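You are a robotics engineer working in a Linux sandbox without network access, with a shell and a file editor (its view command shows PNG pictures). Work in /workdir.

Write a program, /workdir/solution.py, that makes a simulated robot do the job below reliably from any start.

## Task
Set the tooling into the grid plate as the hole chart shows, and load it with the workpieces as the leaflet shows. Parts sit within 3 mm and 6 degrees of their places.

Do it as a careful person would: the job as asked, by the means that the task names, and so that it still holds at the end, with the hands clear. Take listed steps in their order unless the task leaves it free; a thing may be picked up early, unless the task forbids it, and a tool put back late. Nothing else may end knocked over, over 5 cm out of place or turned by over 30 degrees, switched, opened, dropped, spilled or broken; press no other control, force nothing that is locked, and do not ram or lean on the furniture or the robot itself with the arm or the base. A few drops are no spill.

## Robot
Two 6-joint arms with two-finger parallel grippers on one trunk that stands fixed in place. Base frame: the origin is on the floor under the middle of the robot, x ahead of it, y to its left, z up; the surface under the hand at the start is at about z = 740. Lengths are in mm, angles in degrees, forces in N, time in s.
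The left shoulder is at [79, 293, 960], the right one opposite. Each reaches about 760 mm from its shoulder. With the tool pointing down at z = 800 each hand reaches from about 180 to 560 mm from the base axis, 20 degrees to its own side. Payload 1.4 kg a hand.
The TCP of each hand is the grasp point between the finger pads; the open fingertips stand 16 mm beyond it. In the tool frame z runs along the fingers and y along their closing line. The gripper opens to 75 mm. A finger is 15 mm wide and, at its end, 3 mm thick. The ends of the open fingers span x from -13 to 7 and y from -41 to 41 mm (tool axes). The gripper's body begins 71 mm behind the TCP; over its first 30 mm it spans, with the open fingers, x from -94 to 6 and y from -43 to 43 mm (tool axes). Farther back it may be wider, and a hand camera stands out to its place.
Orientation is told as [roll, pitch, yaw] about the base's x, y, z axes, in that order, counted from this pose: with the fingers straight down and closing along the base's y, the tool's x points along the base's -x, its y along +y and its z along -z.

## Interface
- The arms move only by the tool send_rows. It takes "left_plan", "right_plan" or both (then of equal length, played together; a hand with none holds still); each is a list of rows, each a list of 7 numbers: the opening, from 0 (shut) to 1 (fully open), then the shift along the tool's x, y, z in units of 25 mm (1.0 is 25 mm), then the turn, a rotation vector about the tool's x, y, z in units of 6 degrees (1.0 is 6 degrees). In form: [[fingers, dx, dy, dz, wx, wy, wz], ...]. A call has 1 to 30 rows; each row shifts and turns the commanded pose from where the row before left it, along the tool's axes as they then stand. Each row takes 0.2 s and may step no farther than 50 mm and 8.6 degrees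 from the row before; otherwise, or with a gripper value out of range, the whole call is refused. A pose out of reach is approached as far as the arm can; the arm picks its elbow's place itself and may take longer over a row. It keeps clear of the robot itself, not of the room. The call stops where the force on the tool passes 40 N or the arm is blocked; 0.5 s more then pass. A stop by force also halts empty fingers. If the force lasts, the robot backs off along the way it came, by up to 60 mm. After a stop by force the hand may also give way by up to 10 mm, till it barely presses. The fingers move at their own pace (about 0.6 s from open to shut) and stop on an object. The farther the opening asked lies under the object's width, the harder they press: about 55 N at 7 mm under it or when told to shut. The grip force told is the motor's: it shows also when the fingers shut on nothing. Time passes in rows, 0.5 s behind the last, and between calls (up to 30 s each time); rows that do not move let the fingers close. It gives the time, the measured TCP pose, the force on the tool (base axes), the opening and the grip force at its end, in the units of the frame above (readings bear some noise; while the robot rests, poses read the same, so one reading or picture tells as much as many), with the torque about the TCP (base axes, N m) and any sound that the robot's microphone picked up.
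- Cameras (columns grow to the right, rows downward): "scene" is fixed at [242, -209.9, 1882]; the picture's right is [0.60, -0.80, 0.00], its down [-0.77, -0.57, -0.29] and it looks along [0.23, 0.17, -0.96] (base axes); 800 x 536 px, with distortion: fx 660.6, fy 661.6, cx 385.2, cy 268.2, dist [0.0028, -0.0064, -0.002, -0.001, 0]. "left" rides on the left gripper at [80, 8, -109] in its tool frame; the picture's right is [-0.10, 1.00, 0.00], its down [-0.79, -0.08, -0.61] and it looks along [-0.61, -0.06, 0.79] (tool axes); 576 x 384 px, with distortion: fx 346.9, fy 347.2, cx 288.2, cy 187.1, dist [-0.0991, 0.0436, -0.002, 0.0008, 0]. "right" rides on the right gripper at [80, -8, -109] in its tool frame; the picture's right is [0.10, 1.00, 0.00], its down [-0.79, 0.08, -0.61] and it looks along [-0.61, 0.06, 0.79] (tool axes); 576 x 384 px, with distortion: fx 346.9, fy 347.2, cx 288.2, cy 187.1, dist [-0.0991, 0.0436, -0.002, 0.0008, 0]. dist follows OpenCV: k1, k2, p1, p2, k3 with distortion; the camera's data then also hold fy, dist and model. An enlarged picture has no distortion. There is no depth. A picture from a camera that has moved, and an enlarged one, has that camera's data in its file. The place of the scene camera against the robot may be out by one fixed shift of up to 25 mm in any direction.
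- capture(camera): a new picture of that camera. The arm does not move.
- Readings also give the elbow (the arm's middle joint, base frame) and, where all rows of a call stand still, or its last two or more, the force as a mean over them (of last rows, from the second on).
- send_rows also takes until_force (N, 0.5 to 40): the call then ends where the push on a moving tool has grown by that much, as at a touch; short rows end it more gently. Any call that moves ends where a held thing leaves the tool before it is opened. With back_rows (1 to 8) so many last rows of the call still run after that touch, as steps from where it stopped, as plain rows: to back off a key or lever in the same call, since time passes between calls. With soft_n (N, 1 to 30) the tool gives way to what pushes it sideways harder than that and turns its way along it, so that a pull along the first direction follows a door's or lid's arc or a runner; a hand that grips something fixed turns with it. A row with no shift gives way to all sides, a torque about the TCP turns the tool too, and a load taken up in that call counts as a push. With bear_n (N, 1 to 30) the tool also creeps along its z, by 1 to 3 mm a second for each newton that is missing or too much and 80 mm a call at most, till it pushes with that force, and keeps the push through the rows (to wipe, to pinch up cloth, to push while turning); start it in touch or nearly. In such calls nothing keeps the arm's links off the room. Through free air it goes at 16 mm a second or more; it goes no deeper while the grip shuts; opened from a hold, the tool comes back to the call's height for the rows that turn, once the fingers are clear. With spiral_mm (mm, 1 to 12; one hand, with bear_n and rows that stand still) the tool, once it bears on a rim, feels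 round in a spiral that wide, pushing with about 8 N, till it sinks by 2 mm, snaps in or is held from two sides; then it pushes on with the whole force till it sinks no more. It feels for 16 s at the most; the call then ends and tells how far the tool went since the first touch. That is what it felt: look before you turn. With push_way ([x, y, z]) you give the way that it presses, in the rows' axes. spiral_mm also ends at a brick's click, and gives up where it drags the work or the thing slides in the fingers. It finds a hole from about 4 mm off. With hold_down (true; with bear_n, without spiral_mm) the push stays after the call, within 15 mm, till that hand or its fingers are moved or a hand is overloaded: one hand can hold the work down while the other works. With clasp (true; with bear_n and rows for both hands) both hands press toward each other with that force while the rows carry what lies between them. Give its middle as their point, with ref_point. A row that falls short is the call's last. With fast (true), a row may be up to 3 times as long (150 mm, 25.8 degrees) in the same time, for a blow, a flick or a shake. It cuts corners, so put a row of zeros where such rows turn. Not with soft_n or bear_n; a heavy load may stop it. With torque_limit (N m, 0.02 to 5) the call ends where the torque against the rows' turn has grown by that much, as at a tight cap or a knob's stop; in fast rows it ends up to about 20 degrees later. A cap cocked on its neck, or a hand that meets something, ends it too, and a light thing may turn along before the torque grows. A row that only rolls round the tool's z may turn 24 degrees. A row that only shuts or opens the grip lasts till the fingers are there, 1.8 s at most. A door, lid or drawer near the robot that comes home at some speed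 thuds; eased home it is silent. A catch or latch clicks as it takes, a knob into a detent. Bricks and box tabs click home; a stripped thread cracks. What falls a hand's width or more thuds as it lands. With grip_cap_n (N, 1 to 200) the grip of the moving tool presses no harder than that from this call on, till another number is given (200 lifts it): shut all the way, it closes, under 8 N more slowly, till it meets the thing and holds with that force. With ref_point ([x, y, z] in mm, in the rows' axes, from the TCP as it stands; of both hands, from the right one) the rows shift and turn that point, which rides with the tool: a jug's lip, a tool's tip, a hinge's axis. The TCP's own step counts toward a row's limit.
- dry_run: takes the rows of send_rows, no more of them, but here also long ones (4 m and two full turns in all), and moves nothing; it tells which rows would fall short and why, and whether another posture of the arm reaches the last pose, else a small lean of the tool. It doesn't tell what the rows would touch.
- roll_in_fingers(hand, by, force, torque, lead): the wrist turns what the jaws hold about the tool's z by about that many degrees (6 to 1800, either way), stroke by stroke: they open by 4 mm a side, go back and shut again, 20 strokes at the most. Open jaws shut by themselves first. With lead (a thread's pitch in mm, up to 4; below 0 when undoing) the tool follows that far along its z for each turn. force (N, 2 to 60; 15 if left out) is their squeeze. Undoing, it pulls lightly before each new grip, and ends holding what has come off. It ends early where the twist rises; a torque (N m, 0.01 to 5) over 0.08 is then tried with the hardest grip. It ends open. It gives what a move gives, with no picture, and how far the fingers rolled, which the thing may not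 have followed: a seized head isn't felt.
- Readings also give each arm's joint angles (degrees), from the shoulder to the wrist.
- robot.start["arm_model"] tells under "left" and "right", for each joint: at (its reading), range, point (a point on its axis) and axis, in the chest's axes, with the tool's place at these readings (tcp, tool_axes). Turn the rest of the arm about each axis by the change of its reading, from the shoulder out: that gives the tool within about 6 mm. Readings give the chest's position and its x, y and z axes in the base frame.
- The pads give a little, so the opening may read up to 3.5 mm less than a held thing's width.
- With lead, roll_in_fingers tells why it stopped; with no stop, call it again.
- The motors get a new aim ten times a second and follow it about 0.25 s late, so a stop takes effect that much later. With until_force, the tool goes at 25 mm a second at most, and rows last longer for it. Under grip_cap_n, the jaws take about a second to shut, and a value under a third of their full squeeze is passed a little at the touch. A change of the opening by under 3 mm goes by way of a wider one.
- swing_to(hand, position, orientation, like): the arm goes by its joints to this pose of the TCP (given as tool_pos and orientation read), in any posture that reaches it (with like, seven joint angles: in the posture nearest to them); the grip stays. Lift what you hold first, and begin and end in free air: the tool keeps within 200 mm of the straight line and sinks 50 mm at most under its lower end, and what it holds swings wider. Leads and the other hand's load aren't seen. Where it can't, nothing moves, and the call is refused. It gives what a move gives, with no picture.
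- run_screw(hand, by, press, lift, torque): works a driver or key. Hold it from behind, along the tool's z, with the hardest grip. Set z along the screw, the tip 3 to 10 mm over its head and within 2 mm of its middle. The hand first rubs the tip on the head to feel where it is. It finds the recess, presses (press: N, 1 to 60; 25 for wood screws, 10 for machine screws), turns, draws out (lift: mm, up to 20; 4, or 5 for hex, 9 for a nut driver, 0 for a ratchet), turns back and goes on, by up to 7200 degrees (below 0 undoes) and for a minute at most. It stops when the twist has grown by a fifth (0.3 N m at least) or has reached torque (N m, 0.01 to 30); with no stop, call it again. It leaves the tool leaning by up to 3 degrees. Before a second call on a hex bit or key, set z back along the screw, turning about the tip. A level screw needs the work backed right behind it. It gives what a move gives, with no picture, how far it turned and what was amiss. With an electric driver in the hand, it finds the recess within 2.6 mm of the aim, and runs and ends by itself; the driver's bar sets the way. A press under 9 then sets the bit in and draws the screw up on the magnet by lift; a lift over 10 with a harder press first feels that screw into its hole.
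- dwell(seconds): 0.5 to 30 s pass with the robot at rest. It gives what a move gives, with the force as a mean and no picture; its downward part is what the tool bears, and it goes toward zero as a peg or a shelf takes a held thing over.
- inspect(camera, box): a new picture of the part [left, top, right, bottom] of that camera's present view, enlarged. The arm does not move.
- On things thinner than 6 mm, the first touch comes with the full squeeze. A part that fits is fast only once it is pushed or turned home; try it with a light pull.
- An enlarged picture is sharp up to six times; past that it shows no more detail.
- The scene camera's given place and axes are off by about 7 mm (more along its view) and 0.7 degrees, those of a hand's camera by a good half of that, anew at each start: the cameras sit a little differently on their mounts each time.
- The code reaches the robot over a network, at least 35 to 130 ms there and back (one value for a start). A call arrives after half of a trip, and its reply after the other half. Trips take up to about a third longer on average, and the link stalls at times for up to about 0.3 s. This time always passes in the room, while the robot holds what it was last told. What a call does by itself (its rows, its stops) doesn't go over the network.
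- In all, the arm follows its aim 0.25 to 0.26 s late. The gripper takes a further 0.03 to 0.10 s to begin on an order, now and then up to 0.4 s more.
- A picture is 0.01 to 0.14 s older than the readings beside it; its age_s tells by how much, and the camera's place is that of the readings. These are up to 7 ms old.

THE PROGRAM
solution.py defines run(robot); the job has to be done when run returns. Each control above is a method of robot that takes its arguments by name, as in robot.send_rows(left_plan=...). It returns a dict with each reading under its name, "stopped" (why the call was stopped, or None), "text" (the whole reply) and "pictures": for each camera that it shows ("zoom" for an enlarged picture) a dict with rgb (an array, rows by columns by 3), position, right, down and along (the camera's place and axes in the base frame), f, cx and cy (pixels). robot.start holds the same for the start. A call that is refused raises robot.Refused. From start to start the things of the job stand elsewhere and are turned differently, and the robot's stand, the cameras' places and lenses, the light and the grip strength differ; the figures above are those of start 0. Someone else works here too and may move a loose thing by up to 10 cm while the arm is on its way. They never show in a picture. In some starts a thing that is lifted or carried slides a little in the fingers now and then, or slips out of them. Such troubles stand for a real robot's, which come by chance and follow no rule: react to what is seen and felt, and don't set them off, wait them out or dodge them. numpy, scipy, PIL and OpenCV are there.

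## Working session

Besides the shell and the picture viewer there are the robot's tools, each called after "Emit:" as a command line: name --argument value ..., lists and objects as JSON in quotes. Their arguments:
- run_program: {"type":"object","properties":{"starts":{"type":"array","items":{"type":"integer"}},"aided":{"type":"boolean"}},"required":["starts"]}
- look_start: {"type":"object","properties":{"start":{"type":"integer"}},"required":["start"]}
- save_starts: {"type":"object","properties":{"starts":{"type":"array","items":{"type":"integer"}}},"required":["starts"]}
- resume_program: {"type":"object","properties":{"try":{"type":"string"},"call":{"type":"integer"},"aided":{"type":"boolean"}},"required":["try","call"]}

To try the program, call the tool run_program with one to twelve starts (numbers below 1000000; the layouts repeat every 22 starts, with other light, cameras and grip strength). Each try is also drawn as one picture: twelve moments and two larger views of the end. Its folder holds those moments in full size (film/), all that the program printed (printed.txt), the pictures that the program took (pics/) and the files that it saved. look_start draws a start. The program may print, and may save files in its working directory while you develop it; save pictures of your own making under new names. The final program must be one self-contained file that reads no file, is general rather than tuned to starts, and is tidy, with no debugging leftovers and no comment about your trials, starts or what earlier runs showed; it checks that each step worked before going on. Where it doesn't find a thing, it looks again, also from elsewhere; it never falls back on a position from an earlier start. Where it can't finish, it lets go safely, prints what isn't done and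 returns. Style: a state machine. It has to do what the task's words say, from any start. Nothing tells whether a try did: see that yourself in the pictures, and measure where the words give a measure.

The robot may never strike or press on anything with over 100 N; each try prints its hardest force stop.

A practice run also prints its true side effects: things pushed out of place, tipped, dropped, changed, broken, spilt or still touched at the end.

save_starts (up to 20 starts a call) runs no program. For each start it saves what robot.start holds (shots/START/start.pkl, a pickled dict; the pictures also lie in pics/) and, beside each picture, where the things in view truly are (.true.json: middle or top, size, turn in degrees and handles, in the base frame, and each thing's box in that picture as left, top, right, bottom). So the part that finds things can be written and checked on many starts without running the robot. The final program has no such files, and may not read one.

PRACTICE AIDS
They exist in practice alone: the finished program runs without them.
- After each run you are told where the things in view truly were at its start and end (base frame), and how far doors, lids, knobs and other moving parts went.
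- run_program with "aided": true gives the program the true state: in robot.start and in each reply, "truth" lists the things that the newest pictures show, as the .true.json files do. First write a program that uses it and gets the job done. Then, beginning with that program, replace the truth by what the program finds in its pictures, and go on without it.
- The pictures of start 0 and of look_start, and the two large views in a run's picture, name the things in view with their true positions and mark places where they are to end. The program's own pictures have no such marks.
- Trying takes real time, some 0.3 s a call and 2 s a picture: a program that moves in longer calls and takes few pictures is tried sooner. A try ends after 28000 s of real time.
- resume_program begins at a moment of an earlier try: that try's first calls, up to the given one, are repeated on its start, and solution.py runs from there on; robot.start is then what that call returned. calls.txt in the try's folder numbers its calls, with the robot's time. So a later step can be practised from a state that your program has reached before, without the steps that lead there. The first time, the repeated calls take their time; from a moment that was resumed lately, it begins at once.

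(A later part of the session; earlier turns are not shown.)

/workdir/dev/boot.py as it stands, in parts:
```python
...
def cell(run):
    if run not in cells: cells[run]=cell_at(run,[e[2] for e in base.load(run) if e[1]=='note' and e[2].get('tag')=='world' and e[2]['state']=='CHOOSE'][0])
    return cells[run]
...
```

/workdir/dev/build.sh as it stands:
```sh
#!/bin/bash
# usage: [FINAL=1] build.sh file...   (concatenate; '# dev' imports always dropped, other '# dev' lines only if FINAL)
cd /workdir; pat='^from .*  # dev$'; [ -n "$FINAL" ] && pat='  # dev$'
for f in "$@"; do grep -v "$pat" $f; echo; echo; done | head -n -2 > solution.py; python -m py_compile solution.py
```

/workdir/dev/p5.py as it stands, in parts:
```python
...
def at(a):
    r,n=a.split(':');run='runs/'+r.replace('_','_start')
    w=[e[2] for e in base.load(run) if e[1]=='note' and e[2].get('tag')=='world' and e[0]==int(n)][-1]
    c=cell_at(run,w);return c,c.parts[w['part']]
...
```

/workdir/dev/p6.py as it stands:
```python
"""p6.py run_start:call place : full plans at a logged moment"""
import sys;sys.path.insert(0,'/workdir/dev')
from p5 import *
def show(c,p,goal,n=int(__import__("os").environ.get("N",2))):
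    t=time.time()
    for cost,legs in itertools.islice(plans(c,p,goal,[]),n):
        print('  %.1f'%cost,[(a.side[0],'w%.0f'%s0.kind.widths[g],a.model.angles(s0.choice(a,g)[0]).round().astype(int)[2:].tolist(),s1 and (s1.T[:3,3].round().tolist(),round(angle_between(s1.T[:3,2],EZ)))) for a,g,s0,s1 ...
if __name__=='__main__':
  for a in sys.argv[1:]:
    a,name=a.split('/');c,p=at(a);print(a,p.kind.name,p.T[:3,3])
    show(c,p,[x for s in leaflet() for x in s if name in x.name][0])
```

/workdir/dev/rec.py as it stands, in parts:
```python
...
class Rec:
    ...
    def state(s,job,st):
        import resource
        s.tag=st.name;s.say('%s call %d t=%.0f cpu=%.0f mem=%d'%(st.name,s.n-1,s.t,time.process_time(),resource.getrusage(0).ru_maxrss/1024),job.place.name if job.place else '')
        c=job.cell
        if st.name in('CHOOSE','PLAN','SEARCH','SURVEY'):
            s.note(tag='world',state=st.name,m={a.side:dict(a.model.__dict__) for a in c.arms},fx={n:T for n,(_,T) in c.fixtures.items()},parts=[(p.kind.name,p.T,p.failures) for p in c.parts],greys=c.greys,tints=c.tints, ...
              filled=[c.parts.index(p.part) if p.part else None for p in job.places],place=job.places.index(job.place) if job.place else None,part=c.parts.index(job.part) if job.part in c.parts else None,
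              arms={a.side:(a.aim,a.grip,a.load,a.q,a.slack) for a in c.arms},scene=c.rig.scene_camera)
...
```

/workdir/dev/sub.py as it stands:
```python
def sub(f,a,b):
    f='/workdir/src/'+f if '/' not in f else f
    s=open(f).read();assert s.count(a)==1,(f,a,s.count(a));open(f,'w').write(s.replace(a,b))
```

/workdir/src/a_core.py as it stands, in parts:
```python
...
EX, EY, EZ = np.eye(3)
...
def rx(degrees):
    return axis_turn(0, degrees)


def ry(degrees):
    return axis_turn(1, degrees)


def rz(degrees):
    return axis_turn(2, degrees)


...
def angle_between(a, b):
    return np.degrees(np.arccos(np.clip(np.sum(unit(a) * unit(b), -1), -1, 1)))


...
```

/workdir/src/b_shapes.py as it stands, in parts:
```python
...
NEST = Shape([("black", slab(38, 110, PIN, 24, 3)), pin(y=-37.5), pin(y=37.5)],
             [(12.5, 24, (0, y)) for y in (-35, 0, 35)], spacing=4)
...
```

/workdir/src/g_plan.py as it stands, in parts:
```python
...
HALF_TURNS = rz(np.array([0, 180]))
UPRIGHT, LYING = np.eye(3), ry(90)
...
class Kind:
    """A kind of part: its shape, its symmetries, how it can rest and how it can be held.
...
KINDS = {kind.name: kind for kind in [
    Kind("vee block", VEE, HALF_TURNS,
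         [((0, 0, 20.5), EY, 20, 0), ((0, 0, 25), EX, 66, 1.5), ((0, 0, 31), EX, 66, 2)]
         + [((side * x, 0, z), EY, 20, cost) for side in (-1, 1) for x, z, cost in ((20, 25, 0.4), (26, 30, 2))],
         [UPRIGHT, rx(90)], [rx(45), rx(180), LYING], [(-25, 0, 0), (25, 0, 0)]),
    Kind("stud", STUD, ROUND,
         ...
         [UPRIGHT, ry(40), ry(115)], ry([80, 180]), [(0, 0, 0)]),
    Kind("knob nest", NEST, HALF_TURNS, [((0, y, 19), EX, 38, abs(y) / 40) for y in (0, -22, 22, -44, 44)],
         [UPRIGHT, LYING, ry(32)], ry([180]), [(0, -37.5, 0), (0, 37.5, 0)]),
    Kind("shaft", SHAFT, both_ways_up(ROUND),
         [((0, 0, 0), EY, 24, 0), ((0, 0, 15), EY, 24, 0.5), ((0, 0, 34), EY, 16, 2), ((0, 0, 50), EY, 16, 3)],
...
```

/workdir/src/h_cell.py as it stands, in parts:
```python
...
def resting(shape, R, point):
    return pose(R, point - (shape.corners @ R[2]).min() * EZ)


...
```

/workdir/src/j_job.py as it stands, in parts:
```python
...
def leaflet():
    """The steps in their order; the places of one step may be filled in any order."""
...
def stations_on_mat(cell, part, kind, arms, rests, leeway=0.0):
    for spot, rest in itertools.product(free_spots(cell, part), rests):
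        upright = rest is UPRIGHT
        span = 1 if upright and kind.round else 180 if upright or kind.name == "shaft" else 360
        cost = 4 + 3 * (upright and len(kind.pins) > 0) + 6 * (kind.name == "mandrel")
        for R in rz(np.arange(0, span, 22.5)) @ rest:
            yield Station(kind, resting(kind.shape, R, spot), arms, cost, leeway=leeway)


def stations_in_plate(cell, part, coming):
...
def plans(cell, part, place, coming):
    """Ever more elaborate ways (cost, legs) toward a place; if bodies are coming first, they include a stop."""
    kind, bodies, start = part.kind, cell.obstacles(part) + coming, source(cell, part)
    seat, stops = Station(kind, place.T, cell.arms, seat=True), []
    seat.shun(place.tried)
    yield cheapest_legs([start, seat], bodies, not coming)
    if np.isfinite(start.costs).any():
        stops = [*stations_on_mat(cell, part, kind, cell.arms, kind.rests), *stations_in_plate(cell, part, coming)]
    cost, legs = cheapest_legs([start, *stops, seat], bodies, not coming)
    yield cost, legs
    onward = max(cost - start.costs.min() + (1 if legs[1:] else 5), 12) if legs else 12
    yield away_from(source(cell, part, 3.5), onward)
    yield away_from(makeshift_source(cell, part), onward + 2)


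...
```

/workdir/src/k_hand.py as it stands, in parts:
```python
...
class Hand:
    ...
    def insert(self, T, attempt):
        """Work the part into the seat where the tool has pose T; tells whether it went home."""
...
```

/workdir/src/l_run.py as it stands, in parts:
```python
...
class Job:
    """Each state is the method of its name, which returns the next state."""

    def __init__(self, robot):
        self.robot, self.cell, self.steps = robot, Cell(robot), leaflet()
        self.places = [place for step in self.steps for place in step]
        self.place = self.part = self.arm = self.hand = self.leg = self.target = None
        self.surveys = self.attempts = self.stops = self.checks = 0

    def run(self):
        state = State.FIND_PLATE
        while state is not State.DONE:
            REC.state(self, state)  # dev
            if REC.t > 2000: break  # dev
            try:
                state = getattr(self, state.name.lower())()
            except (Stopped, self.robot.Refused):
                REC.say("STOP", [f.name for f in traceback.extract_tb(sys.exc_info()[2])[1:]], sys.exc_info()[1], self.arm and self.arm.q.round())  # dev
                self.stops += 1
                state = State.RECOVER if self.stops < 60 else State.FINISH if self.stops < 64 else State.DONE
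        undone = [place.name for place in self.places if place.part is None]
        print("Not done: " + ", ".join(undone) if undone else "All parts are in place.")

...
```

```bash
cd /workdir && cat > /tmp/t1.py <<'E'
import sys;sys.path.insert(0,'/workdir/dev')
from p6 import *
c,p=at('030_254:336')
goal=[x for s in leaflet() for x in s if 'D5-D7' in x.name][0]
for yaw in (0,40,80,120,200,290):
    p.T=resting(p.kind.shape,rz(yaw)@ry(90),np.array([23.5,505,0.]))
    print(yaw);show(c,p,goal,2)
E
python /tmp/t1.py
```

```text
0
  inf [] 0s
  inf [] 3s
40
  inf [] 0s
  inf [] 3s
80
  inf [] 0s
  inf [] 3s
120
  inf [] 0s
  inf [] 0s
200
  inf [] 0s
  9.1 [('l', 'w20', [10, -111, -9, -8], ([-285.0, 445.0, 18.0], 0)), ('l', 'w20', [59, -96, 29, 46], ([50.0, 25.0, 30.0], 0))] 3s
290
  inf [] 0s
  inf [] 0s
```

```bash
cd /workdir && cat src/k_hand.py
```

```text
from j_job import *  # dev
# -------------------------------------------------------------------- handling

NO_PUSH, STRAIGHTEST = np.zeros(3), -56

# By a kind's last word: its weight (N), how deep it sinks into its seat, how far it
# leans to catch the seat's rim and how far from the seat it first touches down.
SEATING = {"block": (2.8, PIN, 12, 5), "stud": (0.5, PIN, 12, 5), "mandrel": (0.6, PIN, 12, 5),
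           "nest": (1.2, PIN, 12, 5), "shaft": (3.0, 0, 0, 0), "nameplate": (0.4, 7, 0, 2),
           "ring": (1.0, 12, 0, 2), "knob": (0.5, 7, 12, 5)}

# A known body, how far off it may appear, the support that shows it, and what to enlarge with which margin.
Landmark = collections.namedtuple("Landmark", "body spread proof points margin")


class Hand:
    """Fine moves of an arm with one part, corrected by the arm's own camera.

    The first joint turns smoothly, so it sets the sideways position.  The others stick
    and slip, so along the arm's plane a part is dragged until its seat catches it.
    """

    def __init__(self, cell, arm, part):
        self.cell, self.arm, self.part = cell, arm, part
        self.weight, self.depth, self.lean, self.run_up = SEATING[part.kind.name.split()[-1]]
        self.point, self.correction, self.push = PAD, pose(), NO_PUSH
        self.hold, self.width = None, 0.0

    @property
    def tool(self):
        return self.correction @ self.arm.tool

    @property
    def gripping(self):
        return self.arm.grip == 0 and 2.5 < self.arm.opening < self.width + 4

    def angles(self, T):
        """The posture for a tool pose, or the nearest one in which the elbow is still steady."""
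        q = self.arm.model.angles(inverse(self.correction) @ T)
        return q + np.maximum(STRAIGHTEST - q[..., 2:3], 0) * [0, -0.488, 1, -0.512, 0, 0]

    def miss(self, T):
        return apply(T, self.point) - apply(self.tool, self.point)

    def sideways(self, q):
        return unit(self.arm.model.base[:3, :3] @ rz(q[0] + self.arm.model.zeros[0])[:, 1] * [1, 1, 0])

    def travel(self, T, way):
        """Go to a posture some way above a tool pose."""
        self.correction = pose()
        q = self.angles(shifted(T, way * HOVER + np.outer([22, 12, 0], EZ)))
        fine = (joint_room(q) > 2) & (q[:, 2] > -50) | [False, False, True]
        self.cell.park(self.cell.rig.other(self.arm))
        if self.hold is None:
            self.cell.go(self.arm, q[fine][0])
        else:
            self.cell.go(self.arm, q[fine][0], self.part, (self.part.kind.shape, self.hold))
        self.arm.anchor()

    def settle(self, T):
        """Shake the joints onto a pose, and learn the load from how far they stay under it."""
        arm, q, self.push = self.arm, self.angles(T), NO_PUSH
        shake = np.outer(np.linspace(1.6, 0.6, 8) * (-1) ** np.arange(8), arm.FRICTION)
        arm.play([*arm.steps([q], 12), *(q + shake), q])
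        per_newton = strain(q, EZ)
        REC.say("  settle", self.miss(T), "load %.1f %+.1f" % (arm.load, (q - arm.q) @ per_newton / (per_newton @ per_newton)))  # dev
        arm.load += np.clip(0.7 * (q - arm.q) @ per_newton / (per_newton @ per_newton), -1, 1)

    def glide(self, T, rows, push=NO_PUSH, shake=0.0, in_plane=True):
        """Move the point straight to where T has it, against the joints' friction and with a push (N)."""
        arm, tip = self.arm, pose(p=self.point)
        twist, side = difference(T @ tip, self.tool @ tip), self.sideways(arm.q)
        if in_plane:
            twist = np.concatenate([twist[:3] - side * (side @ twist[:3]), side * (side @ twist[3:])])
        path = np.array([nudged(self.tool @ tip, twist * share) for share in np.linspace(0, 1, rows)])
        q = self.angles(path @ inverse(tip)) - arm.slack
        q += np.clip((q[-1] - q[0]) / 0.25, -1, 1) * arm.drag
        q += strain(q, np.linspace(self.push, push, rows) @ arm.model.base[:3, :3], self.point)
        q += shake * np.outer((-1) ** np.arange(rows), arm.FRICTION)
        self.push = push
        arm.play([*arm.steps(q[:1]), *q[1:]])
        REC.say("  glide", np.array([np.cross(side, EZ), side, EZ]) @ -self.miss(T), difference(self.tool, T)[3:], arm.force)  # dev

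    def relax(self):
        self.push, self.arm.load = NO_PUSH, 0.0
        self.arm.move(self.arm.q, speed=15.0)

    def sight(self, landmark):
        """Correct the tool's pose by a picture of a landmark; tells whether that showed."""
        shape, T = landmark.body
        view = self.cell.rig.look(self.arm.side, landmark.points, landmark.margin)
        view.doubt = 0.02
        others = [other for other in self.cell.things(self.part) if other[0] is not shape]
        if self.hold is not None:
            others.append((self.part.kind.shape, self.arm.tool @ self.hold))
        fits = []
        for size in np.linspace(0, 3, 12):
            guess = nudged(inverse(self.correction) @ T, self.cell.random.normal(0, size, 6) @ landmark.spread ** 0.5)
            fits.append(Fit(shape, guess, landmark.spread, [view], others, (4, 2, 1)))
            if fits[-1].support > SURE:
                break
        fit = max(fits, key=lambda fit: fit.support)
        REC.say("  sight %.2f" % fit.support, difference(T, fit.T)[:3], len(fits), "q3 %.0f" % self.arm.q[2])  # dev
        REC.note(tag="sight", k=self.part.kind.name, T=fit.T) if shape is self.part.kind.shape else 0  # dev
        if fit.support > landmark.proof:
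            self.correction = T @ inverse(fit.T)
        return fit.support > landmark.proof

    def swivel(self, distance, onward):
        """Shift the point sideways with the first joint; onward if it last turned the same way."""
        arm, q = self.arm, self.arm.commanded
        step = np.degrees(distance / norm(apply(arm.reading, self.point)[:2]))
        q[0] = q[0] + 0.8 * step if onward else arm.q[0] + np.sign(step) * arm.FRICTION[0] + step
        arm.play([(arm.commanded + q) / 2, q])

    def align(self, T, tolerance, landmark):
        """Bring the point into the arm's plane through its place in T; tells whether the landmark showed."""
        last = 0.0
        for _ in range(6):
            seen = self.sight(landmark)
            distance = self.miss(T) @ self.sideways(self.arm.q)
            REC.say("  align %.2f" % distance)  # dev
            if abs(distance) < tolerance or not seen and self.hold is None:
                break
            self.swivel(distance, distance * last > 0)
            last = distance
        return seen

    def align_on_plate(self, T):
        """Align by the plate's holes or, where the nest hides them, by the nest."""
        spot = np.append(apply(T, self.point)[:2], PLATE_TOP - PIN)
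        under = [(shape, place) for shape, place in self.cell.things(self.part)
                 if shape is PLATE or shape is NEST and (abs(apply(inverse(place), spot)) < shape.half)[:2].all()]
        self.align(T, 0.5, Landmark(under[-1], spread_of(1, 1, 1, 0.15, 0.15, 0.15), SURE,
                                    spot, 28 + self.part.kind.shape.radius / 2))

    @property
    def part_as_landmark(self):
        return Landmark(self.part.body, spread_of(1.5, 1.5, 1, 0.1, 0.1, 0.1), 0.42 if self.part.failures else 0.48,
                        apply(self.part.T, self.part.kind.shape.corners), 14)

    def reach_for(self, T, opening):
        """Hover over a grasp; tells whether the part is still seen there."""
        hover = shifted(T, upward(T) * HOVER)
        self.arm.grip = opening
        self.travel(T, upward(T))
        self.settle(hover)
        return self.align(hover, 1.5, self.part_as_landmark)

    def grip(self, T, grasp, width):
        """Sink onto a grasp, a low one till the fingertips touch, and shut; tells whether the part is held.

        A stretched arm is not where it is read, so it looks again after each move.  Fingers
        that are cramped by something else come closer together once they are around the part.
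        """
        balls = hand_at(T, self.arm.opening, FINGERTIPS)
        wide, narrow = gaps_to(self.cell.things(self.part), np.array([balls, hand_at(T, width + 3, FINGERTIPS)]), 2)
        low = (balls[:, 2] - balls[:, 3] - self.cell.ground(balls[:, :3])).min() < 3
        cramped, stretched, self.width = (narrow - wide).max() > 1.2, self.angles(T)[2] < -40, width
        for round_, rows in enumerate((18, 6, 8, 6, 8, 6) if stretched else (9, 4, 4, 4)):
            self.glide(shifted(T, -(2.5 if low else 0.3) * upward(T)), rows, in_plane=False)
            if stretched:
                self.sight(self.part_as_landmark)
            if cramped and (round_ or norm(self.miss(T)) < 6):
                self.arm.grip, cramped = width + 3, False
                REC.say("  narrowed")  # dev
            elif norm(self.miss(T)) < 2.8 and self.miss(T)[2] > -1:
                break
        if max(stretched * self.miss(T) @ T[:3, 2], norm(self.miss(T)) - 7) > 3 + self.part.failures / 2:
            return False
        hold = shifted(inverse(grasp), self.miss(T) @ T[:3, :3] * [1, 0, 1])
        self.relax()
        self.arm.set_grip(0)
        REC.say("  opening %.1f of %.0f" % (self.arm.opening, width))  # dev
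        if self.gripping:
            self.hold, self.width = hold, self.arm.opening + 1
        return self.gripping

    def lift(self, height):
        self.push, self.arm.load = NO_PUSH, self.weight
        self.glide(shifted(self.tool, height * EZ), 10, shake=0.7)

    def look_at_hold(self):
        """Measure how the part lies in the fingers; tells by how much (mm) that has changed."""
        arm, kind, shape, before = self.arm, self.part.kind, self.part.kind.shape, self.hold
        view = self.cell.rig.look(arm.side, apply(arm.tool @ before, shape.corners), 12)
        view.doubt, axes, options = 0.05, np.kron(np.eye(2), arm.tool[:3, :3]), []
        for cocking in (0.7, 5, 0.7, 5, 0.7):
            spread = axes @ spread_of(2, 1, 2, cocking, 4, cocking) @ axes.T
            likely_holds = itertools.cycle([before, *kind.squeezed(before), self.hold])
            for size, likely in zip(np.linspace(0, 1, 36), likely_holds):
                guess = nudged(likely, self.cell.random.normal(0, size, 6) * [6, 0, 6, 2 * cocking, 20, cocking])
                fit = Fit(shape, arm.tool @ guess, spread, [view], reaches=(3.5 + cocking, 3, 1.5, 1))
                hold = inverse(arm.tool) @ fit.T
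                change = norm(apply(hold, shape.corners) - apply(before, shape.corners)).max()
                misfit = np.clip(abs(kind.dent(hold, arm.opening) - 0.6) - 1, 0, 3)
                options.append((fit.support - 0.007 * min(change, 18) - 0.008 * cocking - misfit / 10, change, hold))
            worth, change, self.hold = max(options, key=lambda option: option[0])
            if worth > SURE + 0.04:
                break
        self.part.support = worth
        REC.say("  hold %.2f (first %.2f)" % (worth, options[0][0]), difference(self.hold, before), "opening %.1f" % arm.opening)  # dev
        REC.note(tag="held", k=self.part.kind.name, T=arm.tool @ self.hold)  # dev
        return change

    def approaches(self, T):
        """The ways into the seat that leave room: (leading point, tool pose at the rim, run-up)."""
        kind, seated = self.part.kind, T @ self.hold
        side, bodies = self.sideways(self.angles(T)), self.cell.obstacles(self.part)
        bottom = apply(seated, kind.shape.corners)[:, 2].min()
        tips = apply(seated, kind.pins) if len(kind.pins) else np.array([[*seated[:2, 3], bottom]])
        options = []
        for share, way in itertools.product((1, 0.7, 0.4, 0), (1, -1)):
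            R, run_up = turn(-side * way * share * self.lean), np.cross(side, EZ) * way * self.run_up
            lead = tips[np.argmin(tips @ R[2])]
            rim = pose(R, lead + self.depth * EZ) @ shifted(T, -lead)
            q = self.arm.model.angles(shifted(rim, np.outer([1.3, -0.4], run_up)))
            room = np.minimum(clearance(self.arm, q, self.width, bodies, 3), joint_room(q)).min()
            stretch = max(-49 - q[:, 2].min(), 0)
            options.append((3 - room + stretch / 4 - 2 * share - 0.35 * way, way, apply(inverse(T), lead), rim, run_up))
        options.sort(key=lambda option: option[0])
        reverse = next(option for option in options if option[1] != options[0][1])
        REC.say("  approach cost %.1f way %d, reverse %.1f" % (*options[0][:2], reverse[0]))  # dev
        return [option[2:] for option in (options[0], options[0], reverse) if option[0] < options[0][0] + 2.5]

    def insert(self, T, attempt):
        """Work the part into the seat where the tool has pose T; tells whether it went home."""
        approaches = self.approaches(T)
        self.point, rim, run_up = approaches[attempt % len(approaches)]
        aside = self.sideways(self.arm.q) * (0, 0, 0, 1.3, -1.3)[attempt % 5]
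        start = shifted(rim, run_up + aside + 8 * EZ)
        self.settle(start)
        self.align_on_plate(start)
        self.glide(shifted(rim, run_up), 5, -1.5 * EZ)
        self.glide(shifted(rim, -0.6 * run_up), 10, -4 * EZ - 0.4 * run_up)
        self.glide(shifted(T, (self.depth - 3) * EZ), 10, -5 * EZ, 1.0)
        seated = T @ self.hold
        for force in (5, 8, 11):
            self.glide(T, 8, -force * EZ, 1.0)
            if force > 5:
                self.look_at_hold()
            rise = (self.tool @ self.hold - seated)[2, 3]
            if not 1.2 < rise < self.depth - 1.5:
                break
        home = rise < 3 and norm(self.miss(T)[:2]) < 7
        REC.say("  INSERT", self.part.kind.name, attempt, "rise %.1f" % rise, self.arm.q.round(), home)  # dev
        if not home:
            self.relax()
            self.lift(self.depth + 16 - rise)
        return home

    def below(self):
        """The pose of the held part on the ground right under it."""
        T = self.tool @ self.hold
        return resting(self.part.kind.shape, T[:3, :3], [*T[:2, 3], self.cell.ground(T[:3, 3])])

    def set_down(self, T):
        """Lower the part until it touches the ground, about where the tool has pose T."""
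        self.point = self.hold[:3, 3]
        self.settle(shifted(T, 15 * EZ))
        if self.cell.ground(apply(T, self.point)) > 0:
            self.align_on_plate(shifted(T, 15 * EZ))
        self.glide(T, 8)
        self.glide(self.tool, 4, -(0.7 + self.weight / 2) * EZ)

    def release(self, opening):
        self.relax()
        self.hold, self.point = None, PAD
        self.arm.set_grip(opening)
        self.glide(shifted(self.tool, upward(self.tool) * HOVER), 8, in_plane=False)
```

```bash
cd /workdir && python - <<'E'
import sys;sys.path.insert(0,'dev')
from sub import sub
sub('j_job.py','''        stops = [*stations_on_mat(cell, part, kind, cell.arms, kind.rests), *stations_in_plate(cell, part, coming)]
''','''        odd = all(angle_between(rest[2] @ kind.symmetries, part.T[2, :3]).min() > 20 for rest in kind.rests)
        stops = [*stations_on_mat(cell, part, kind, cell.arms, kind.rests + odd * [part.T[:3, :3]]),
                 *stations_in_plate(cell, part, coming)]
''')
E
cat > /tmp/t1.py <<'E'
import sys;sys.path.insert(0,'/workdir/dev')
from p6 import *
c,p=at('030_254:336')
P=[x for s in leaflet() for x in s]
for name,gn,R in (('vee block','D5-D7',ry(90)),('vee block','D5-D7',rx(180)),('knob nest','nest',ry(180)),('mandrel','mandrel at F5',ry(180)),('green knob','green',ry(180)),('black ring','black',ry(90))):
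  goal=[x for x in P if gn in x.name][0]
  p.kind=KINDS[name]
  for yaw in (0,80,120,290):
    p.T=resting(p.kind.shape,rz(yaw)@R,np.array([23.5,505,0.]))
    print(name,yaw,end='')
    t=time.time()
    cost,legs=list(itertools.islice(plans(c,p,goal,[]),2))[-1]
    print('  %.1f'%cost,[(a.side[0],'w%.0f'%s0.kind.widths[g],round(angle_between(s1.T[:3,2],EZ))) for a,g,s0,s1 in legs],'%.0fs'%(time.time()-t))
    if p.kind.round and abs(R[2,2])>.99: break
E
python /tmp/t1.py
```

```text
vee block 0  6.5 [('l', 'w20', 90), ('l', 'w20', 0)] 8s
vee block 80  7.1 [('l', 'w20', 90), ('l', 'w20', 0)] 7s
vee block 120  inf [] 0s
vee block 290  inf [] 0s
vee block 0  30.6 [('l', 'w20', 180), ('l', 'w66', 90), ('l', 'w66', 0)] 26s
vee block 80  31.4 [('l', 'w20', 180), ('l', 'w66', 90), ('l', 'w66', 0)] 23s
vee block 120  23.0 [('l', 'w66', 90), ('l', 'w66', 0)] 11s
vee block 290  23.0 [('l', 'w66', 90), ('l', 'w66', 0)] 11s
knob nest 0  inf [] 4s
knob nest 80  inf [] 5s
knob nest 120  inf [] 5s
knob nest 290  inf [] 6s
mandrel 0  23.2 [('l', 'w30', 115), ('l', 'w30', 40), ('r', 'w30', 0)] 119s
green knob 0  13.9 [('l', 'w24', 180), ('r', 'w24', 90), ('r', 'w24', 0)] 72s
black ring 0  7.2 [('l', 'w36', 90), ('r', 'w36', 0)] 14s
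black ring 80  8.0 [('l', 'w36', 90), ('r', 'w36', 0)] 13s
black ring 120  inf [] 0s
black ring 290  inf [] 0s
```

```bash
cd /workdir && grep -n -A7 "^NEST\|^VEE" src/b_shapes.py | cut -c1-170
```

```text
123:VEE = Shape([vee_half(-1), vee_half(1), pin(-25), pin(25)], spacing=3)
124-STUD = Shape([("steel", turned((6.5, PIN), (6.5, 25.5), (6, 26))), pin(),
125-              ("steel", turned((2, 26), (2, 30), (0.8, 33)))], spacing=1.5)
126-MANDREL = Shape([("steel", turned((15, PIN), (15, 21.4), (14.4, 22))), pin(),
127-                 ("steel", turned((10, 22), (10, 32.1), (8.2, 34)))])
128:NEST = Shape([("black", slab(38, 110, PIN, 24, 3)), pin(y=-37.5), pin(y=37.5)],
129-             [(12.5, 24, (0, y)) for y in (-35, 0, 35)], spacing=4)
130-SHAFT = Shape([("steel", turned((12, -25), (12, 25))), ("steel", turned((8, -60), (8, 60)))], spacing=3)
131-NAMEPLATE = Shape([("red", slab(40, 90, 0, 3, 3))],
132-                  [(2.8, z, (x, y)) for x in (-12.5, 12.5) for y in (-37.5, 37.5) for z in (0, 3)], spacing=3)
133-RINGS = {colour: Shape([(colour, turned((18, 0), (18, 14)))], [(10.4, z, (0, 0)) for z in (0, 14)])
134-         for colour in ("brass", "black")}
135-KNOBS = {colour: Shape([(colour, turned((11.8, 0), (11.8, 7.5))),
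```

```bash
cd /workdir && python - <<'E'
import sys;sys.path.insert(0,'dev')
from sub import sub
sub('j_job.py','''        upright = rest is UPRIGHT
        span = 1 if upright and kind.round else 180 if upright or kind.name == "shaft" else 360
        cost = 4 + 3 * (upright and len(kind.pins) > 0) + 6 * (kind.name == "mandrel")
''','''        level = abs(rest[2, 2]) > 0.99
        span = 1 if level and kind.round else 180 if level or kind.name == "shaft" else 360
        cost = 4 + 3 * (rest is UPRIGHT and len(kind.pins) > 0) + 6 * (kind.name == "mandrel")
''')
sub('g_plan.py','''    Kind("knob nest", NEST, HALF_TURNS, [((0, y, 19), EX, 38, abs(y) / 40) for y in (0, -22, 22, -44, 44)],
''','''    Kind("knob nest", NEST, HALF_TURNS,
         [((0, y, 19), EX, 38, abs(y) / 40) for y in (0, -22, 22, -44, 44)] + [((-11, 17.5, 17), EZ, 14, 6)],
''')
E
cat > /tmp/t1.py <<'E'
import sys;sys.path.insert(0,'/workdir/dev')
from p6 import *
c,p=at('030_254:336')
P=[x for s in leaflet() for x in s]
for name,gn,R in (('knob nest','nest',ry(90)),('knob nest','nest',ry(-90)),('green knob','green',ry(180))):
  goal=[x for x in P if gn in x.name][0]
  p.kind=KINDS[name]
  for yaw in (0,80,120,290):
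    p.T=resting(p.kind.shape,rz(yaw)@R,np.array([-150,405,0.]))
    print(name,yaw,end='')
    t=time.time()
    cost,legs=list(itertools.islice(plans(c,p,goal,[]),2))[-1]
    print('  %.1f'%cost,[(a.side[0],'w%.0f'%s0.kind.widths[g],round(angle_between(s1.T[:3,2],EZ))) for a,g,s0,s1 in legs],'%.0fs'%(time.time()-t))
    if p.kind.round and abs(R[2,2])>.99: break
E
python /tmp/t1.py
```

```text
knob nest 0  32.3 [('l', 'w14', 32), ('l', 'w38', 0)] 6s
knob nest 80  30.7 [('l', 'w14', 32), ('r', 'w38', 0)] 7s
knob nest 120  30.7 [('l', 'w14', 32), ('r', 'w38', 0)] 7s
knob nest 290  inf [] 0s
knob nest 0  30.8 [('l', 'w14', 32), ('r', 'w38', 0)] 7s
knob nest 80  inf [] 0s
knob nest 120  inf [] 0s
knob nest 290  30.7 [('l', 'w14', 32), ('r', 'w38', 0)] 6s
green knob 0  7.6 [('l', 'w24', 90), ('l', 'w24', 0)] 20s
```

```bash
cd /workdir && python - <<'E'
import sys;sys.path.insert(0,'dev')
from sub import sub
sub('l_run.py','except (Stopped, self.robot.Refused):','except (Stopped, self.robot.Refused, ValueError):')
sub('l_run.py','''    """Each state is the method of its name, which returns the next state."""
''','''    """Each state is the method of its name, which returns the next state.

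    A move that is stopped or refused, or a search without any candidate, leads to RECOVER.
    """
''')
E
dev/build.sh src/*.py dev/rec.py && cp -r src bak/src031; df -h /workdir | tail -1; du -sh runs
```

```text
/dev/vda        252G   12G   71G  14% /
9.5G	runs
```

Emit:
run_program --starts '[262,263,264,265,266,267,268,269,270]' --aided true

```text
start 262: the program ran to its end; ended at 1059 s after 681 calls; force stops 0; side effects: none; picture: runs/031_start262/film.png
truly, at the start (base frame, mm): vee block middle [333.0, 222.0, 758.0], turned -122.0 degrees; vee block middle [563.0, 639.0, 758.0], turned -102.0 degrees; stepped shaft middle [661.0, 52.0, 752.0], turned 92.0 degrees; support stud middle [650.0, 295.0, 756.0], turned -105.0 degrees; support stud middle [396.0, 411.0, 746.0], turned 88.0 degrees; support stud middle [353.0, 332.0, 756.0], turned -152.0 degrees; support stud middle [281.0, 420.0, 756.0], turned -32.0 degrees; blank nameplate middle [510.0, -161.0, 761.0], turned -87.0 degrees; ring mandrel middle [358.0, 552.0, 757.0], turned -180.0 degrees; brass bearing ring middle [561.0, -253.0, 747.0], turned -165.0 degrees; ring mandrel middle [482.0, 593.0, 757.0], turned 53.0 degrees; black bearing ring middle [405.0, 86.0, 747.0], turned 5.0 degrees; knob nest middle [482.0, 394.0, 759.0], turned -90.0 degrees; green knob middle [554.0, -67.0, 762.0], turned -28.0 degrees; blue knob middle [490.0, 9.0, 750.0], turned -32.0 degrees; orange knob middle [496.0, -272.0, 750.0], turned 163.0 degrees
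truly, at the end (base frame, mm): vee block middle [580.0, 270.0, 770.0], turned -91.0 degrees; vee block middle [580.0, 195.0, 770.0], turned -90.0 degrees; stepped shaft middle [580.0, 232.0, 785.0], turned -90.0 degrees; support stud middle [480.0, 270.0, 768.0], turned -120.0 degrees; support stud middle [480.0, 195.0, 768.0], turned 64.0 degrees; support stud middle [505.0, 270.0, 768.0], turned -101.0 degrees; support stud middle [505.0, 195.0, 768.0], turned -23.0 degrees; blank nameplate middle [492.0, 233.0, 779.0], turned -91.0 degrees; ring mandrel middle [580.0, 70.0, 769.0], turned 130.0 degrees; brass bearing ring middle [556.0, 146.0, 781.0], turned 165.0 degrees; ring mandrel middle [555.0, 145.0, 769.0], turned -9.0 degrees; black bearing ring middle [579.0, 70.0, 781.0], turned 6.0 degrees; knob nest middle [480.0, 108.0, 764.0], turned 90.0 degrees; green knob middle [480.0, 143.0, 779.0], turned -10.0 degrees; blue knob middle [480.0, 108.0, 779.0], turned 13.0 degrees; orange knob middle [480.0, 72.0, 779.0], turned -154.0 degrees
All parts are in place.

start 263: the program ran to its end; ended at 1187 s after 760 calls; force stops 0; side effects: none; picture: runs/031_start263/film.png
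truly, at the start (base frame, mm): vee block middle [360.0, 268.0, 758.0], turned -52.0 degrees; vee block middle [286.0, 530.0, 758.0], turned -8.0 degrees; stepped shaft middle [353.0, 122.0, 752.0], turned 75.0 degrees; support stud middle [573.0, 624.0, 756.0], turned -77.0 degrees; support stud middle [412.0, 377.0, 746.0], turned 100.0 degrees; support stud middle [482.0, 609.0, 756.0], turned -27.0 degrees; support stud middle [667.0, 229.0, 756.0], turned 86.0 degrees; blank nameplate middle [504.0, -139.0, 761.0], turned -90.0 degrees; ring mandrel middle [615.0, 601.0, 757.0], turned 92.0 degrees; brass bearing ring middle [435.0, 22.0, 756.0], turned -11.0 degrees; ring mandrel middle [261.0, 296.0, 757.0], turned 88.0 degrees; black bearing ring middle [620.0, -159.0, 753.0], turned -65.0 degrees; knob nest middle [361.0, 513.0, 752.0], turned 101.0 degrees; green knob middle [498.0, -257.0, 750.0], turned -169.0 degrees; blue knob middle [653.0, 124.0, 750.0], turned -75.0 degrees; orange knob middle [494.0, 32.0, 750.0], turned 12.0 degrees
truly, at the end (base frame, mm): vee block middle [580.0, 195.0, 770.0], turned -90.0 degrees; vee block middle [580.0, 270.0, 770.0], turned -91.0 degrees; stepped shaft middle [580.0, 233.0, 785.0], turned -90.0 degrees; support stud middle [505.0, 195.0, 768.0], turned -123.0 degrees; support stud middle [480.0, 195.0, 768.0], turned -40.0 degrees; support stud middle [505.0, 270.0, 768.0], turned -78.0 degrees; blank nameplate middle [492.0, 234.0, 779.0], turned -90.0 degrees; ring mandrel middle [580.0, 70.0, 769.0], turned 31.0 degrees; brass bearing ring middle [554.0, 145.0, 781.0], turned -75.0 degrees; ring mandrel middle [555.0, 145.0, 769.0], turned -132.0 degrees; black bearing ring middle [580.0, 70.0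, 781.0], turned -23.0 degrees; knob nest middle [480.0, 108.0, 764.0], turned -90.0 degrees; green knob middle [480.0, 143.0, 779.0], turned -131.0 degrees; blue knob middle [480.0, 108.0, 779.0], turned -87.0 degrees; orange knob middle [479.0, 73.0, 779.0], turned 57.0 degrees
All parts are in place.

start 264: the program ran to its end; ended at 1217 s after 738 calls; force stops 0; side effects: none; picture: runs/031_start264/film.png
truly, at the start (base frame, mm): vee block middle [453.0, 326.0, 758.0], turned 84.0 degrees; vee block middle [660.0, 42.0, 758.0], turned 180.0 degrees; stepped shaft middle [639.0, -526.0, 752.0], turned -106.0 degrees; support stud middle [246.0, 147.0, 756.0], turned 112.0 degrees; support stud middle [307.0, 80.0, 756.0], turned 170.0 degrees; support stud middle [518.0, 286.0, 746.0], turned 179.0 degrees; support stud middle [293.0, 210.0, 756.0], turned 112.0 degrees; blank nameplate middle [522.0, -437.0, 761.0], turned -90.0 degrees; ring mandrel middle [550.0, 10.0, 757.0], turned -127.0 degrees; brass bearing ring middle [378.0, -422.0, 747.0], turned 98.0 degrees; ring mandrel middle [645.0, -51.0, 757.0], turned 75.0 degrees; black bearing ring middle [551.0, -545.0, 747.0], turned 180.0 degrees; knob nest middle [395.0, 11.0, 752.0], turned 6.0 degrees; green knob middle [469.0, -429.0, 762.0], turned -118.0 degrees; blue knob middle [392.0, -291.0, 752.0], turned -87.0 degrees; orange knob middle [399.0, -65.0, 750.0], turned -79.0 degrees
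truly, at the end (base frame, mm): vee block middle [580.0, -30.0, 770.0], turned 90.0 degrees; vee block middle [580.0, -105.0, 770.0], turned 90.0 degrees; stepped shaft middle [580.0, -68.0, 785.0], turned 90.0 degrees; support stud middle [505.0, -105.0, 768.0], turned 52.0 degrees; support stud middle [505.0, -30.0, 768.0], turned 141.0 degrees; support stud middle [480.0, -105.0, 768.0], turned 52.0 degrees; support stud middle [480.0, -30.0, 768.0], turned 68.0 degrees; blank nameplate middle [492.0, -69.0, 779.0], turned 90.0 degrees; ring mandrel middle [580.0, -230.0, 769.0], turned -145.0 degrees; brass bearing ring middle [555.0, -155.0, 781.0], turned 155.0 degrees; ring mandrel middle [555.0, -155.0, 769.0], turned 48.0 degrees; black bearing ring middle [579.0, -231.0, 781.0], turned -139.0 degrees; knob nest middle [480.0, -193.0, 764.0], turned 90.0 degrees; green knob middle [480.0, -158.0, 779.0], turned -65.0 degrees; blue knob middle [480.0, -193.0, 779.0], turned -154.0 degrees; orange knob middle [479.0, -228.0, 779.0], turned -36.0 degrees
All parts are in place.

start 265: the program ran to its end; ended at 1325 s after 906 calls; force stops 0; side effects: none; picture: runs/031_start265/film.png
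truly, at the start (base frame, mm): vee block middle [649.0, 290.0, 758.0], turned 29.0 degrees; vee block middle [339.0, 238.0, 758.0], turned 58.0 degrees; stepped shaft middle [319.0, -324.0, 752.0], turned 124.0 degrees; support stud middle [359.0, -50.0, 756.0], turned 11.0 degrees; support stud middle [668.0, 149.0, 746.0], turned 89.0 degrees; support stud middle [494.0, 306.0, 756.0], turned 60.0 degrees; support stud middle [654.0, 6.0, 756.0], turned 157.0 degrees; blank nameplate middle [530.0, -442.0, 761.0], turned -90.0 degrees; ring mandrel middle [650.0, -40.0, 757.0], turned -29.0 degrees; brass bearing ring middle [412.0, -539.0, 747.0], turned 175.0 degrees; ring mandrel middle [351.0, -208.0, 757.0], turned -102.0 degrees; black bearing ring middle [636.0, -536.0, 747.0], turned -35.0 degrees; knob nest middle [391.0, 140.0, 755.0], turned 28.0 degrees; green knob middle [606.0, -330.0, 762.0], turned 114.0 degrees; blue knob middle [481.0, -267.0, 750.0], turned 29.0 degrees; orange knob middle [357.0, -124.0, 750.0], turned -59.0 degrees
truly, at the end (base frame, mm): vee block middle [580.0, -30.0, 770.0], turned 90.0 degrees; vee block middle [580.0, -105.0, 770.0], turned -90.0 degrees; stepped shaft middle [580.0, -69.0, 785.0], turned -90.0 degrees; support stud middle [505.0, -30.0, 768.0], turned 19.0 degrees; support stud middle [480.0, -105.0, 768.0], turned 60.0 degrees; support stud middle [505.0, -105.0, 768.0], turned 13.0 degrees; support stud middle [480.0, -30.0, 768.0], turned 138.0 degrees; blank nameplate middle [491.0, -69.0, 779.0], turned 90.0 degrees; ring mandrel middle [555.0, -155.0, 769.0], turned -29.0 degrees; brass bearing ring middle [554.0, -156.0, 781.0], turned -168.0 degrees; ring mandrel middle [580.0, -230.0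, 769.0], turned 5.0 degrees; black bearing ring middle [580.0, -230.0, 781.0], turned -17.0 degrees; knob nest middle [480.0, -193.0, 764.0], turned 90.0 degrees; green knob middle [479.0, -158.0, 779.0], turned 127.0 degrees; blue knob middle [479.0, -193.0, 779.0], turned 177.0 degrees; orange knob middle [479.0, -228.0, 779.0], turned -40.0 degrees
All parts are in place.

start 266: the program ran to its end; ended at 1143 s after 740 calls; force stops 0; side effects: none; picture: runs/031_start266/film.png
truly, at the start (base frame, mm): vee block middle [474.0, 247.0, 758.0], turned 171.0 degrees; vee block middle [590.0, 241.0, 758.0], turned -124.0 degrees; stepped shaft middle [615.0, -439.0, 764.0], turned -83.0 degrees; support stud middle [372.0, -268.0, 756.0], turned -135.0 degrees; support stud middle [320.0, 0.0, 756.0], turned 173.0 degrees; support stud middle [527.0, 245.0, 756.0], turned 164.0 degrees; support stud middle [379.0, 105.0, 756.0], turned 56.0 degrees; blank nameplate middle [555.0, -541.0, 761.0], turned -83.0 degrees; ring mandrel middle [317.0, -137.0, 757.0], turned -71.0 degrees; brass bearing ring middle [449.0, -589.0, 754.0], turned -81.0 degrees; ring mandrel middle [643.0, -190.0, 757.0], turned -168.0 degrees; black bearing ring middle [387.0, -186.0, 747.0], turned -14.0 degrees; knob nest middle [487.0, -19.0, 759.0], turned -92.0 degrees; green knob middle [389.0, -465.0, 750.0], turned -113.0 degrees; blue knob middle [387.0, -525.0, 750.0], turned -47.0 degrees; orange knob middle [642.0, -308.0, 750.0], turned -78.0 degrees
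truly, at the end (base frame, mm): vee block middle [580.0, -205.0, 770.0], turned -90.0 degrees; vee block middle [580.0, -130.0, 770.0], turned -90.0 degrees; stepped shaft middle [580.0, -167.0, 785.0], turned 90.0 degrees; support stud middle [505.0, -130.0, 768.0], turned 136.0 degrees; support stud middle [505.0, -205.0, 768.0], turned -128.0 degrees; support stud middle [480.0, -130.0, 768.0], turned 43.0 degrees; blank nameplate middle [491.0, -169.0, 779.0], turned 90.0 degrees; ring mandrel middle [580.0, -330.0, 769.0], turned -129.0 degrees; brass bearing ring middle [554.0, -255.0, 781.0], turned -4.0 degrees; ring mandrel middle [555.0, -255.0, 769.0], turned -169.0 degrees; black bearing ring middle [579.0, -331.0, 781.0], turned -61.0 degrees; knob nest middle [480.0, -292.0, 764.0], turned 90.0 degrees; green knob middle [480.0, -258.0, 779.0], turned -127.0 degrees; blue knob middle [479.0, -293.0, 779.0], turned -60.0 degrees; orange knob middle [480.0, -327.0, 779.0], turned -106.0 degrees
All parts are in place.

start 267: the program ran to its end; ended at 1152 s after 743 calls; force stops 0; side effects: none; picture: runs/031_start267/film.png
truly, at the start (base frame, mm): vee block middle [522.0, 237.0, 750.0], turned -97.0 degrees; vee block middle [396.0, 225.0, 758.0], turned 21.0 degrees; stepped shaft middle [606.0, -346.0, 764.0], turned 150.0 degrees; support stud middle [581.0, 299.0, 756.0], turned 49.0 degrees; support stud middle [358.0, 99.0, 756.0], turned -95.0 degrees; support stud middle [451.0, 61.0, 756.0], turned -159.0 degrees; support stud middle [428.0, 128.0, 756.0], turned -57.0 degrees; blank nameplate middle [580.0, -492.0, 761.0], turned -90.0 degrees; ring mandrel middle [414.0, -108.0, 757.0], turned -81.0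 degrees; brass bearing ring middle [642.0, -435.0, 759.0], turned 115.0 degrees; ring mandrel middle [637.0, 281.0, 757.0], turned 67.0 degrees; black bearing ring middle [653.0, -605.0, 747.0], turned 25.0 degrees; knob nest middle [453.0, -41.0, 753.0], turned -168.0 degrees; green knob middle [422.0, -385.0, 750.0], turned -3.0 degrees; blue knob middle [462.0, -542.0, 750.0], turned -128.0 degrees; orange knob middle [443.0, -201.0, 750.0], turned 158.0 degrees
truly, at the end (base frame, mm): vee block middle [630.0, -155.0, 770.0], turned -90.0 degrees; vee block middle [630.0, -80.0, 770.0], turned 89.0 degrees; stepped shaft middle [630.0, -119.0, 785.0], turned -90.0 degrees; support stud middle [530.0, -155.0, 768.0], turned 12.0 degrees; support stud middle [555.0, -80.0, 768.0], turned -125.0 degrees; support stud middle [555.0, -155.0, 768.0], turned 168.0 degrees; support stud middle [530.0, -80.0, 768.0], turned -78.0 degrees; blank nameplate middle [543.0, -117.0, 779.0], turned 91.0 degrees; ring mandrel middle [630.0, -280.0, 769.0], turned -107.0 degrees; brass bearing ring middle [604.0, -205.0, 781.0], turned 127.0 degrees; ring mandrel middle [605.0, -205.0, 769.0], turned 28.0 degrees; black bearing ring middle [630.0, -280.0, 781.0], turned 72.0 degrees; knob nest middle [530.0, -243.0, 764.0], turned -90.0 degrees; green knob middle [529.0, -208.0, 779.0], turned -71.0 degrees; blue knob middle [529.0, -243.0, 779.0], turned -72.0 degrees; orange knob middle [529.0, -278.0, 779.0], turned 64.0 degrees
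All parts are in place.

start 268: the program ran to its end; ended at 1036 s after 700 calls; force stops 0; side effects: none; picture: runs/031_start268/film.png
truly, at the start (base frame, mm): vee block middle [596.0, 310.0, 758.0], turned -22.0 degrees; vee block middle [318.0, -115.0, 758.0], turned -66.0 degrees; stepped shaft middle [652.0, -322.0, 752.0], turned 88.0 degrees; support stud middle [664.0, 201.0, 756.0], turned -47.0 degrees; support stud middle [541.0, 358.0, 756.0], turned -76.0 degrees; support stud middle [542.0, 298.0, 756.0], turned -34.0 degrees; support stud middle [526.0, 0.0, 756.0], turned -172.0 degrees; blank nameplate middle [530.0, -442.0, 761.0], turned -90.0 degrees; ring mandrel middle [639.0, 1.0, 757.0], turned 3.0 degrees; brass bearing ring middle [423.0, -472.0, 756.0], turned -48.0 degrees; ring mandrel middle [365.0, 284.0, 757.0], turned 61.0 degrees; black bearing ring middle [443.0, -547.0, 747.0], turned 150.0 degrees; knob nest middle [305.0, 31.0, 752.0], turned -135.0 degrees; green knob middle [376.0, -342.0, 750.0], turned 128.0 degrees; blue knob middle [457.0, -290.0, 762.0], turned 36.0 degrees; orange knob middle [384.0, -96.0, 750.0], turned -67.0 degrees
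truly, at the end (base frame, mm): vee block middle [580.0, -30.0, 770.0], turned -91.0 degrees; vee block middle [580.0, -105.0, 770.0], turned -90.0 degrees; stepped shaft middle [580.0, -69.0, 785.0], turned -90.0 degrees; support stud middle [480.0, -30.0, 768.0], turned -63.0 degrees; support stud middle [505.0, -105.0, 768.0], turned -125.0 degrees; support stud middle [480.0, -105.0, 768.0], turned -127.0 degrees; blank nameplate middle [491.0, -69.0, 779.0], turned 90.0 degrees; ring mandrel middle [555.0, -155.0, 769.0], turned -10.0 degrees; brass bearing ring middle [554.0, -156.0, 781.0], turned -115.0 degrees; ring mandrel middle [580.0, -230.0, 769.0], turned 4.0 degrees; black bearing ring middle [579.0, -230.0, 781.0], turned -151.0 degrees; knob nest middle [480.0, -193.0, 764.0], turned -90.0 degrees; green knob middle [479.0, -158.0, 779.0], turned -168.0 degrees; blue knob middle [480.0, -193.0, 779.0], turned 98.0 degrees; orange knob middle [480.0, -228.0, 779.0], turned -44.0 degrees
All parts are in place.

start 269: the program ran to its end; ended at 1019 s after 668 calls; force stops 0; side effects: none; picture: runs/031_start269/film.png
truly, at the start (base frame, mm): vee block middle [331.0, 230.0, 758.0], turned 70.0 degrees; vee block middle [345.0, 467.0, 758.0], turned 95.0 degrees; stepped shaft middle [546.0, -406.0, 752.0], turned 161.0 degrees; support stud middle [680.0, 251.0, 756.0], turned 58.0 degrees; support stud middle [646.0, 506.0, 756.0], turned 42.0 degrees; support stud middle [667.0, 375.0, 756.0], turned 72.0 degrees; support stud middle [364.0, 378.0, 756.0], turned 74.0 degrees; blank nameplate middle [530.0, -242.0, 761.0], turned -90.0 degrees; ring mandrel middle [628.0, 212.0, 757.0], turned -62.0 degrees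; brass bearing ring middle [654.0, -208.0, 747.0], turned -176.0 degrees; ring mandrel middle [318.0, 283.0, 757.0], turned -85.0 degrees; black bearing ring middle [379.0, -63.0, 747.0], turned -86.0 degrees; knob nest middle [482.0, 294.0, 759.0], turned -90.0 degrees; green knob middle [376.0, 11.0, 750.0], turned -76.0 degrees; blue knob middle [432.0, -114.0, 762.0], turned 53.0 degrees; orange knob middle [382.0, -297.0, 750.0], turned 52.0 degrees
truly, at the end (base frame, mm): vee block middle [580.0, 95.0, 770.0], turned 90.0 degrees; vee block middle [580.0, 170.0, 770.0], turned 90.0 degrees; stepped shaft middle [580.0, 131.0, 785.0], turned -90.0 degrees; support stud middle [480.0, 170.0, 768.0], turned 100.0 degrees; support stud middle [505.0, 95.0, 768.0], turned -11.0 degrees; support stud middle [480.0, 95.0, 768.0], turned 56.0 degrees; support stud middle [505.0, 170.0, 768.0], turned -57.0 degrees; blank nameplate middle [493.0, 132.0, 779.0], turned -90.0 degrees; ring mandrel middle [555.0, 45.0, 769.0], turned -89.0 degrees; brass bearing ring middle [555.0, 45.0, 781.0], turned -130.0 degrees; ring mandrel middle [580.0, -30.0, 769.0], turned -129.0 degrees; black bearing ring middle [580.0, -31.0, 781.0], turned -142.0 degrees; knob nest middle [480.0, 7.0, 764.0], turned -90.0 degrees; green knob middle [480.0, 43.0, 779.0], turned -66.0 degrees; blue knob middle [479.0, 7.0, 779.0], turned 79.0 degrees; orange knob middle [480.0, -28.0, 779.0], turned -28.0 degrees
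All parts are in place.

start 270: the program ran to its end; ended at 1581 s after 1121 calls; force stops 0; side effects: none; picture: runs/031_start270/film.png
truly, at the start (base frame, mm): vee block middle [312.0, 273.0, 758.0], turned -154.0 degrees; vee block middle [618.0, 555.0, 758.0], turned -128.0 degrees; stepped shaft middle [309.0, -106.0, 752.0], turned -162.0 degrees; support stud middle [334.0, 111.0, 756.0], turned 32.0 degrees; support stud middle [330.0, 440.0, 756.0], turned 84.0 degrees; support stud middle [376.0, 191.0, 756.0], turned -105.0 degrees; support stud middle [668.0, 77.0, 756.0], turned 156.0 degrees; blank nameplate middle [539.0, -226.0, 761.0], turned -93.0 degrees; ring mandrel middle [671.0, 375.0, 757.0], turned 13.0 degrees; brass bearing ring middle [648.0, -82.0, 756.0], turned -120.0 degrees; ring mandrel middle [644.0, 433.0, 755.0], turned 79.0 degrees; black bearing ring middle [398.0, 98.0, 747.0], turned 103.0 degrees; knob nest middle [482.0, 294.0, 759.0], turned -90.0 degrees; green knob middle [420.0, -73.0, 752.0], turned -89.0 degrees; blue knob middle [481.0, -329.0, 752.0], turned 172.0 degrees; orange knob middle [591.0, -351.0, 750.0], turned -140.0 degrees
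truly, at the end (base frame, mm): vee block middle [580.0, 170.0, 770.0], turned -90.0 degrees; vee block middle [580.0, 95.0, 770.0], turned 89.0 degrees; stepped shaft middle [580.0, 133.0, 785.0], turned 90.0 degrees; support stud middle [480.0, 170.0, 768.0], turned 62.0 degrees; support stud middle [505.0, 95.0, 768.0], turned 28.0 degrees; support stud middle [505.0, 170.0, 768.0], turned -1.0 degrees; support stud middle [480.0, 95.0, 768.0], turned 140.0 degrees; blank nameplate middle [492.0, 131.0, 779.0], turned -90.0 degrees; ring mandrel middle [580.0, -30.0, 769.0], turned -19.0 degrees; brass bearing ring middle [648.0, -82.0, 756.0], turned -120.0 degrees; black bearing ring middle [580.0, -31.0, 781.0], turned 54.0 degrees; knob nest middle [480.0, 7.0, 764.0], turned -90.0 degrees; green knob middle [480.0, 42.0, 779.0], turned 175.0 degrees; blue knob middle [480.0, 7.0, 779.0], turned -68.0 degrees; orange knob middle [479.0, -28.0, 779.0], turned -96.0 degrees
Not done: mandrel at F5, brass ring at F5
```

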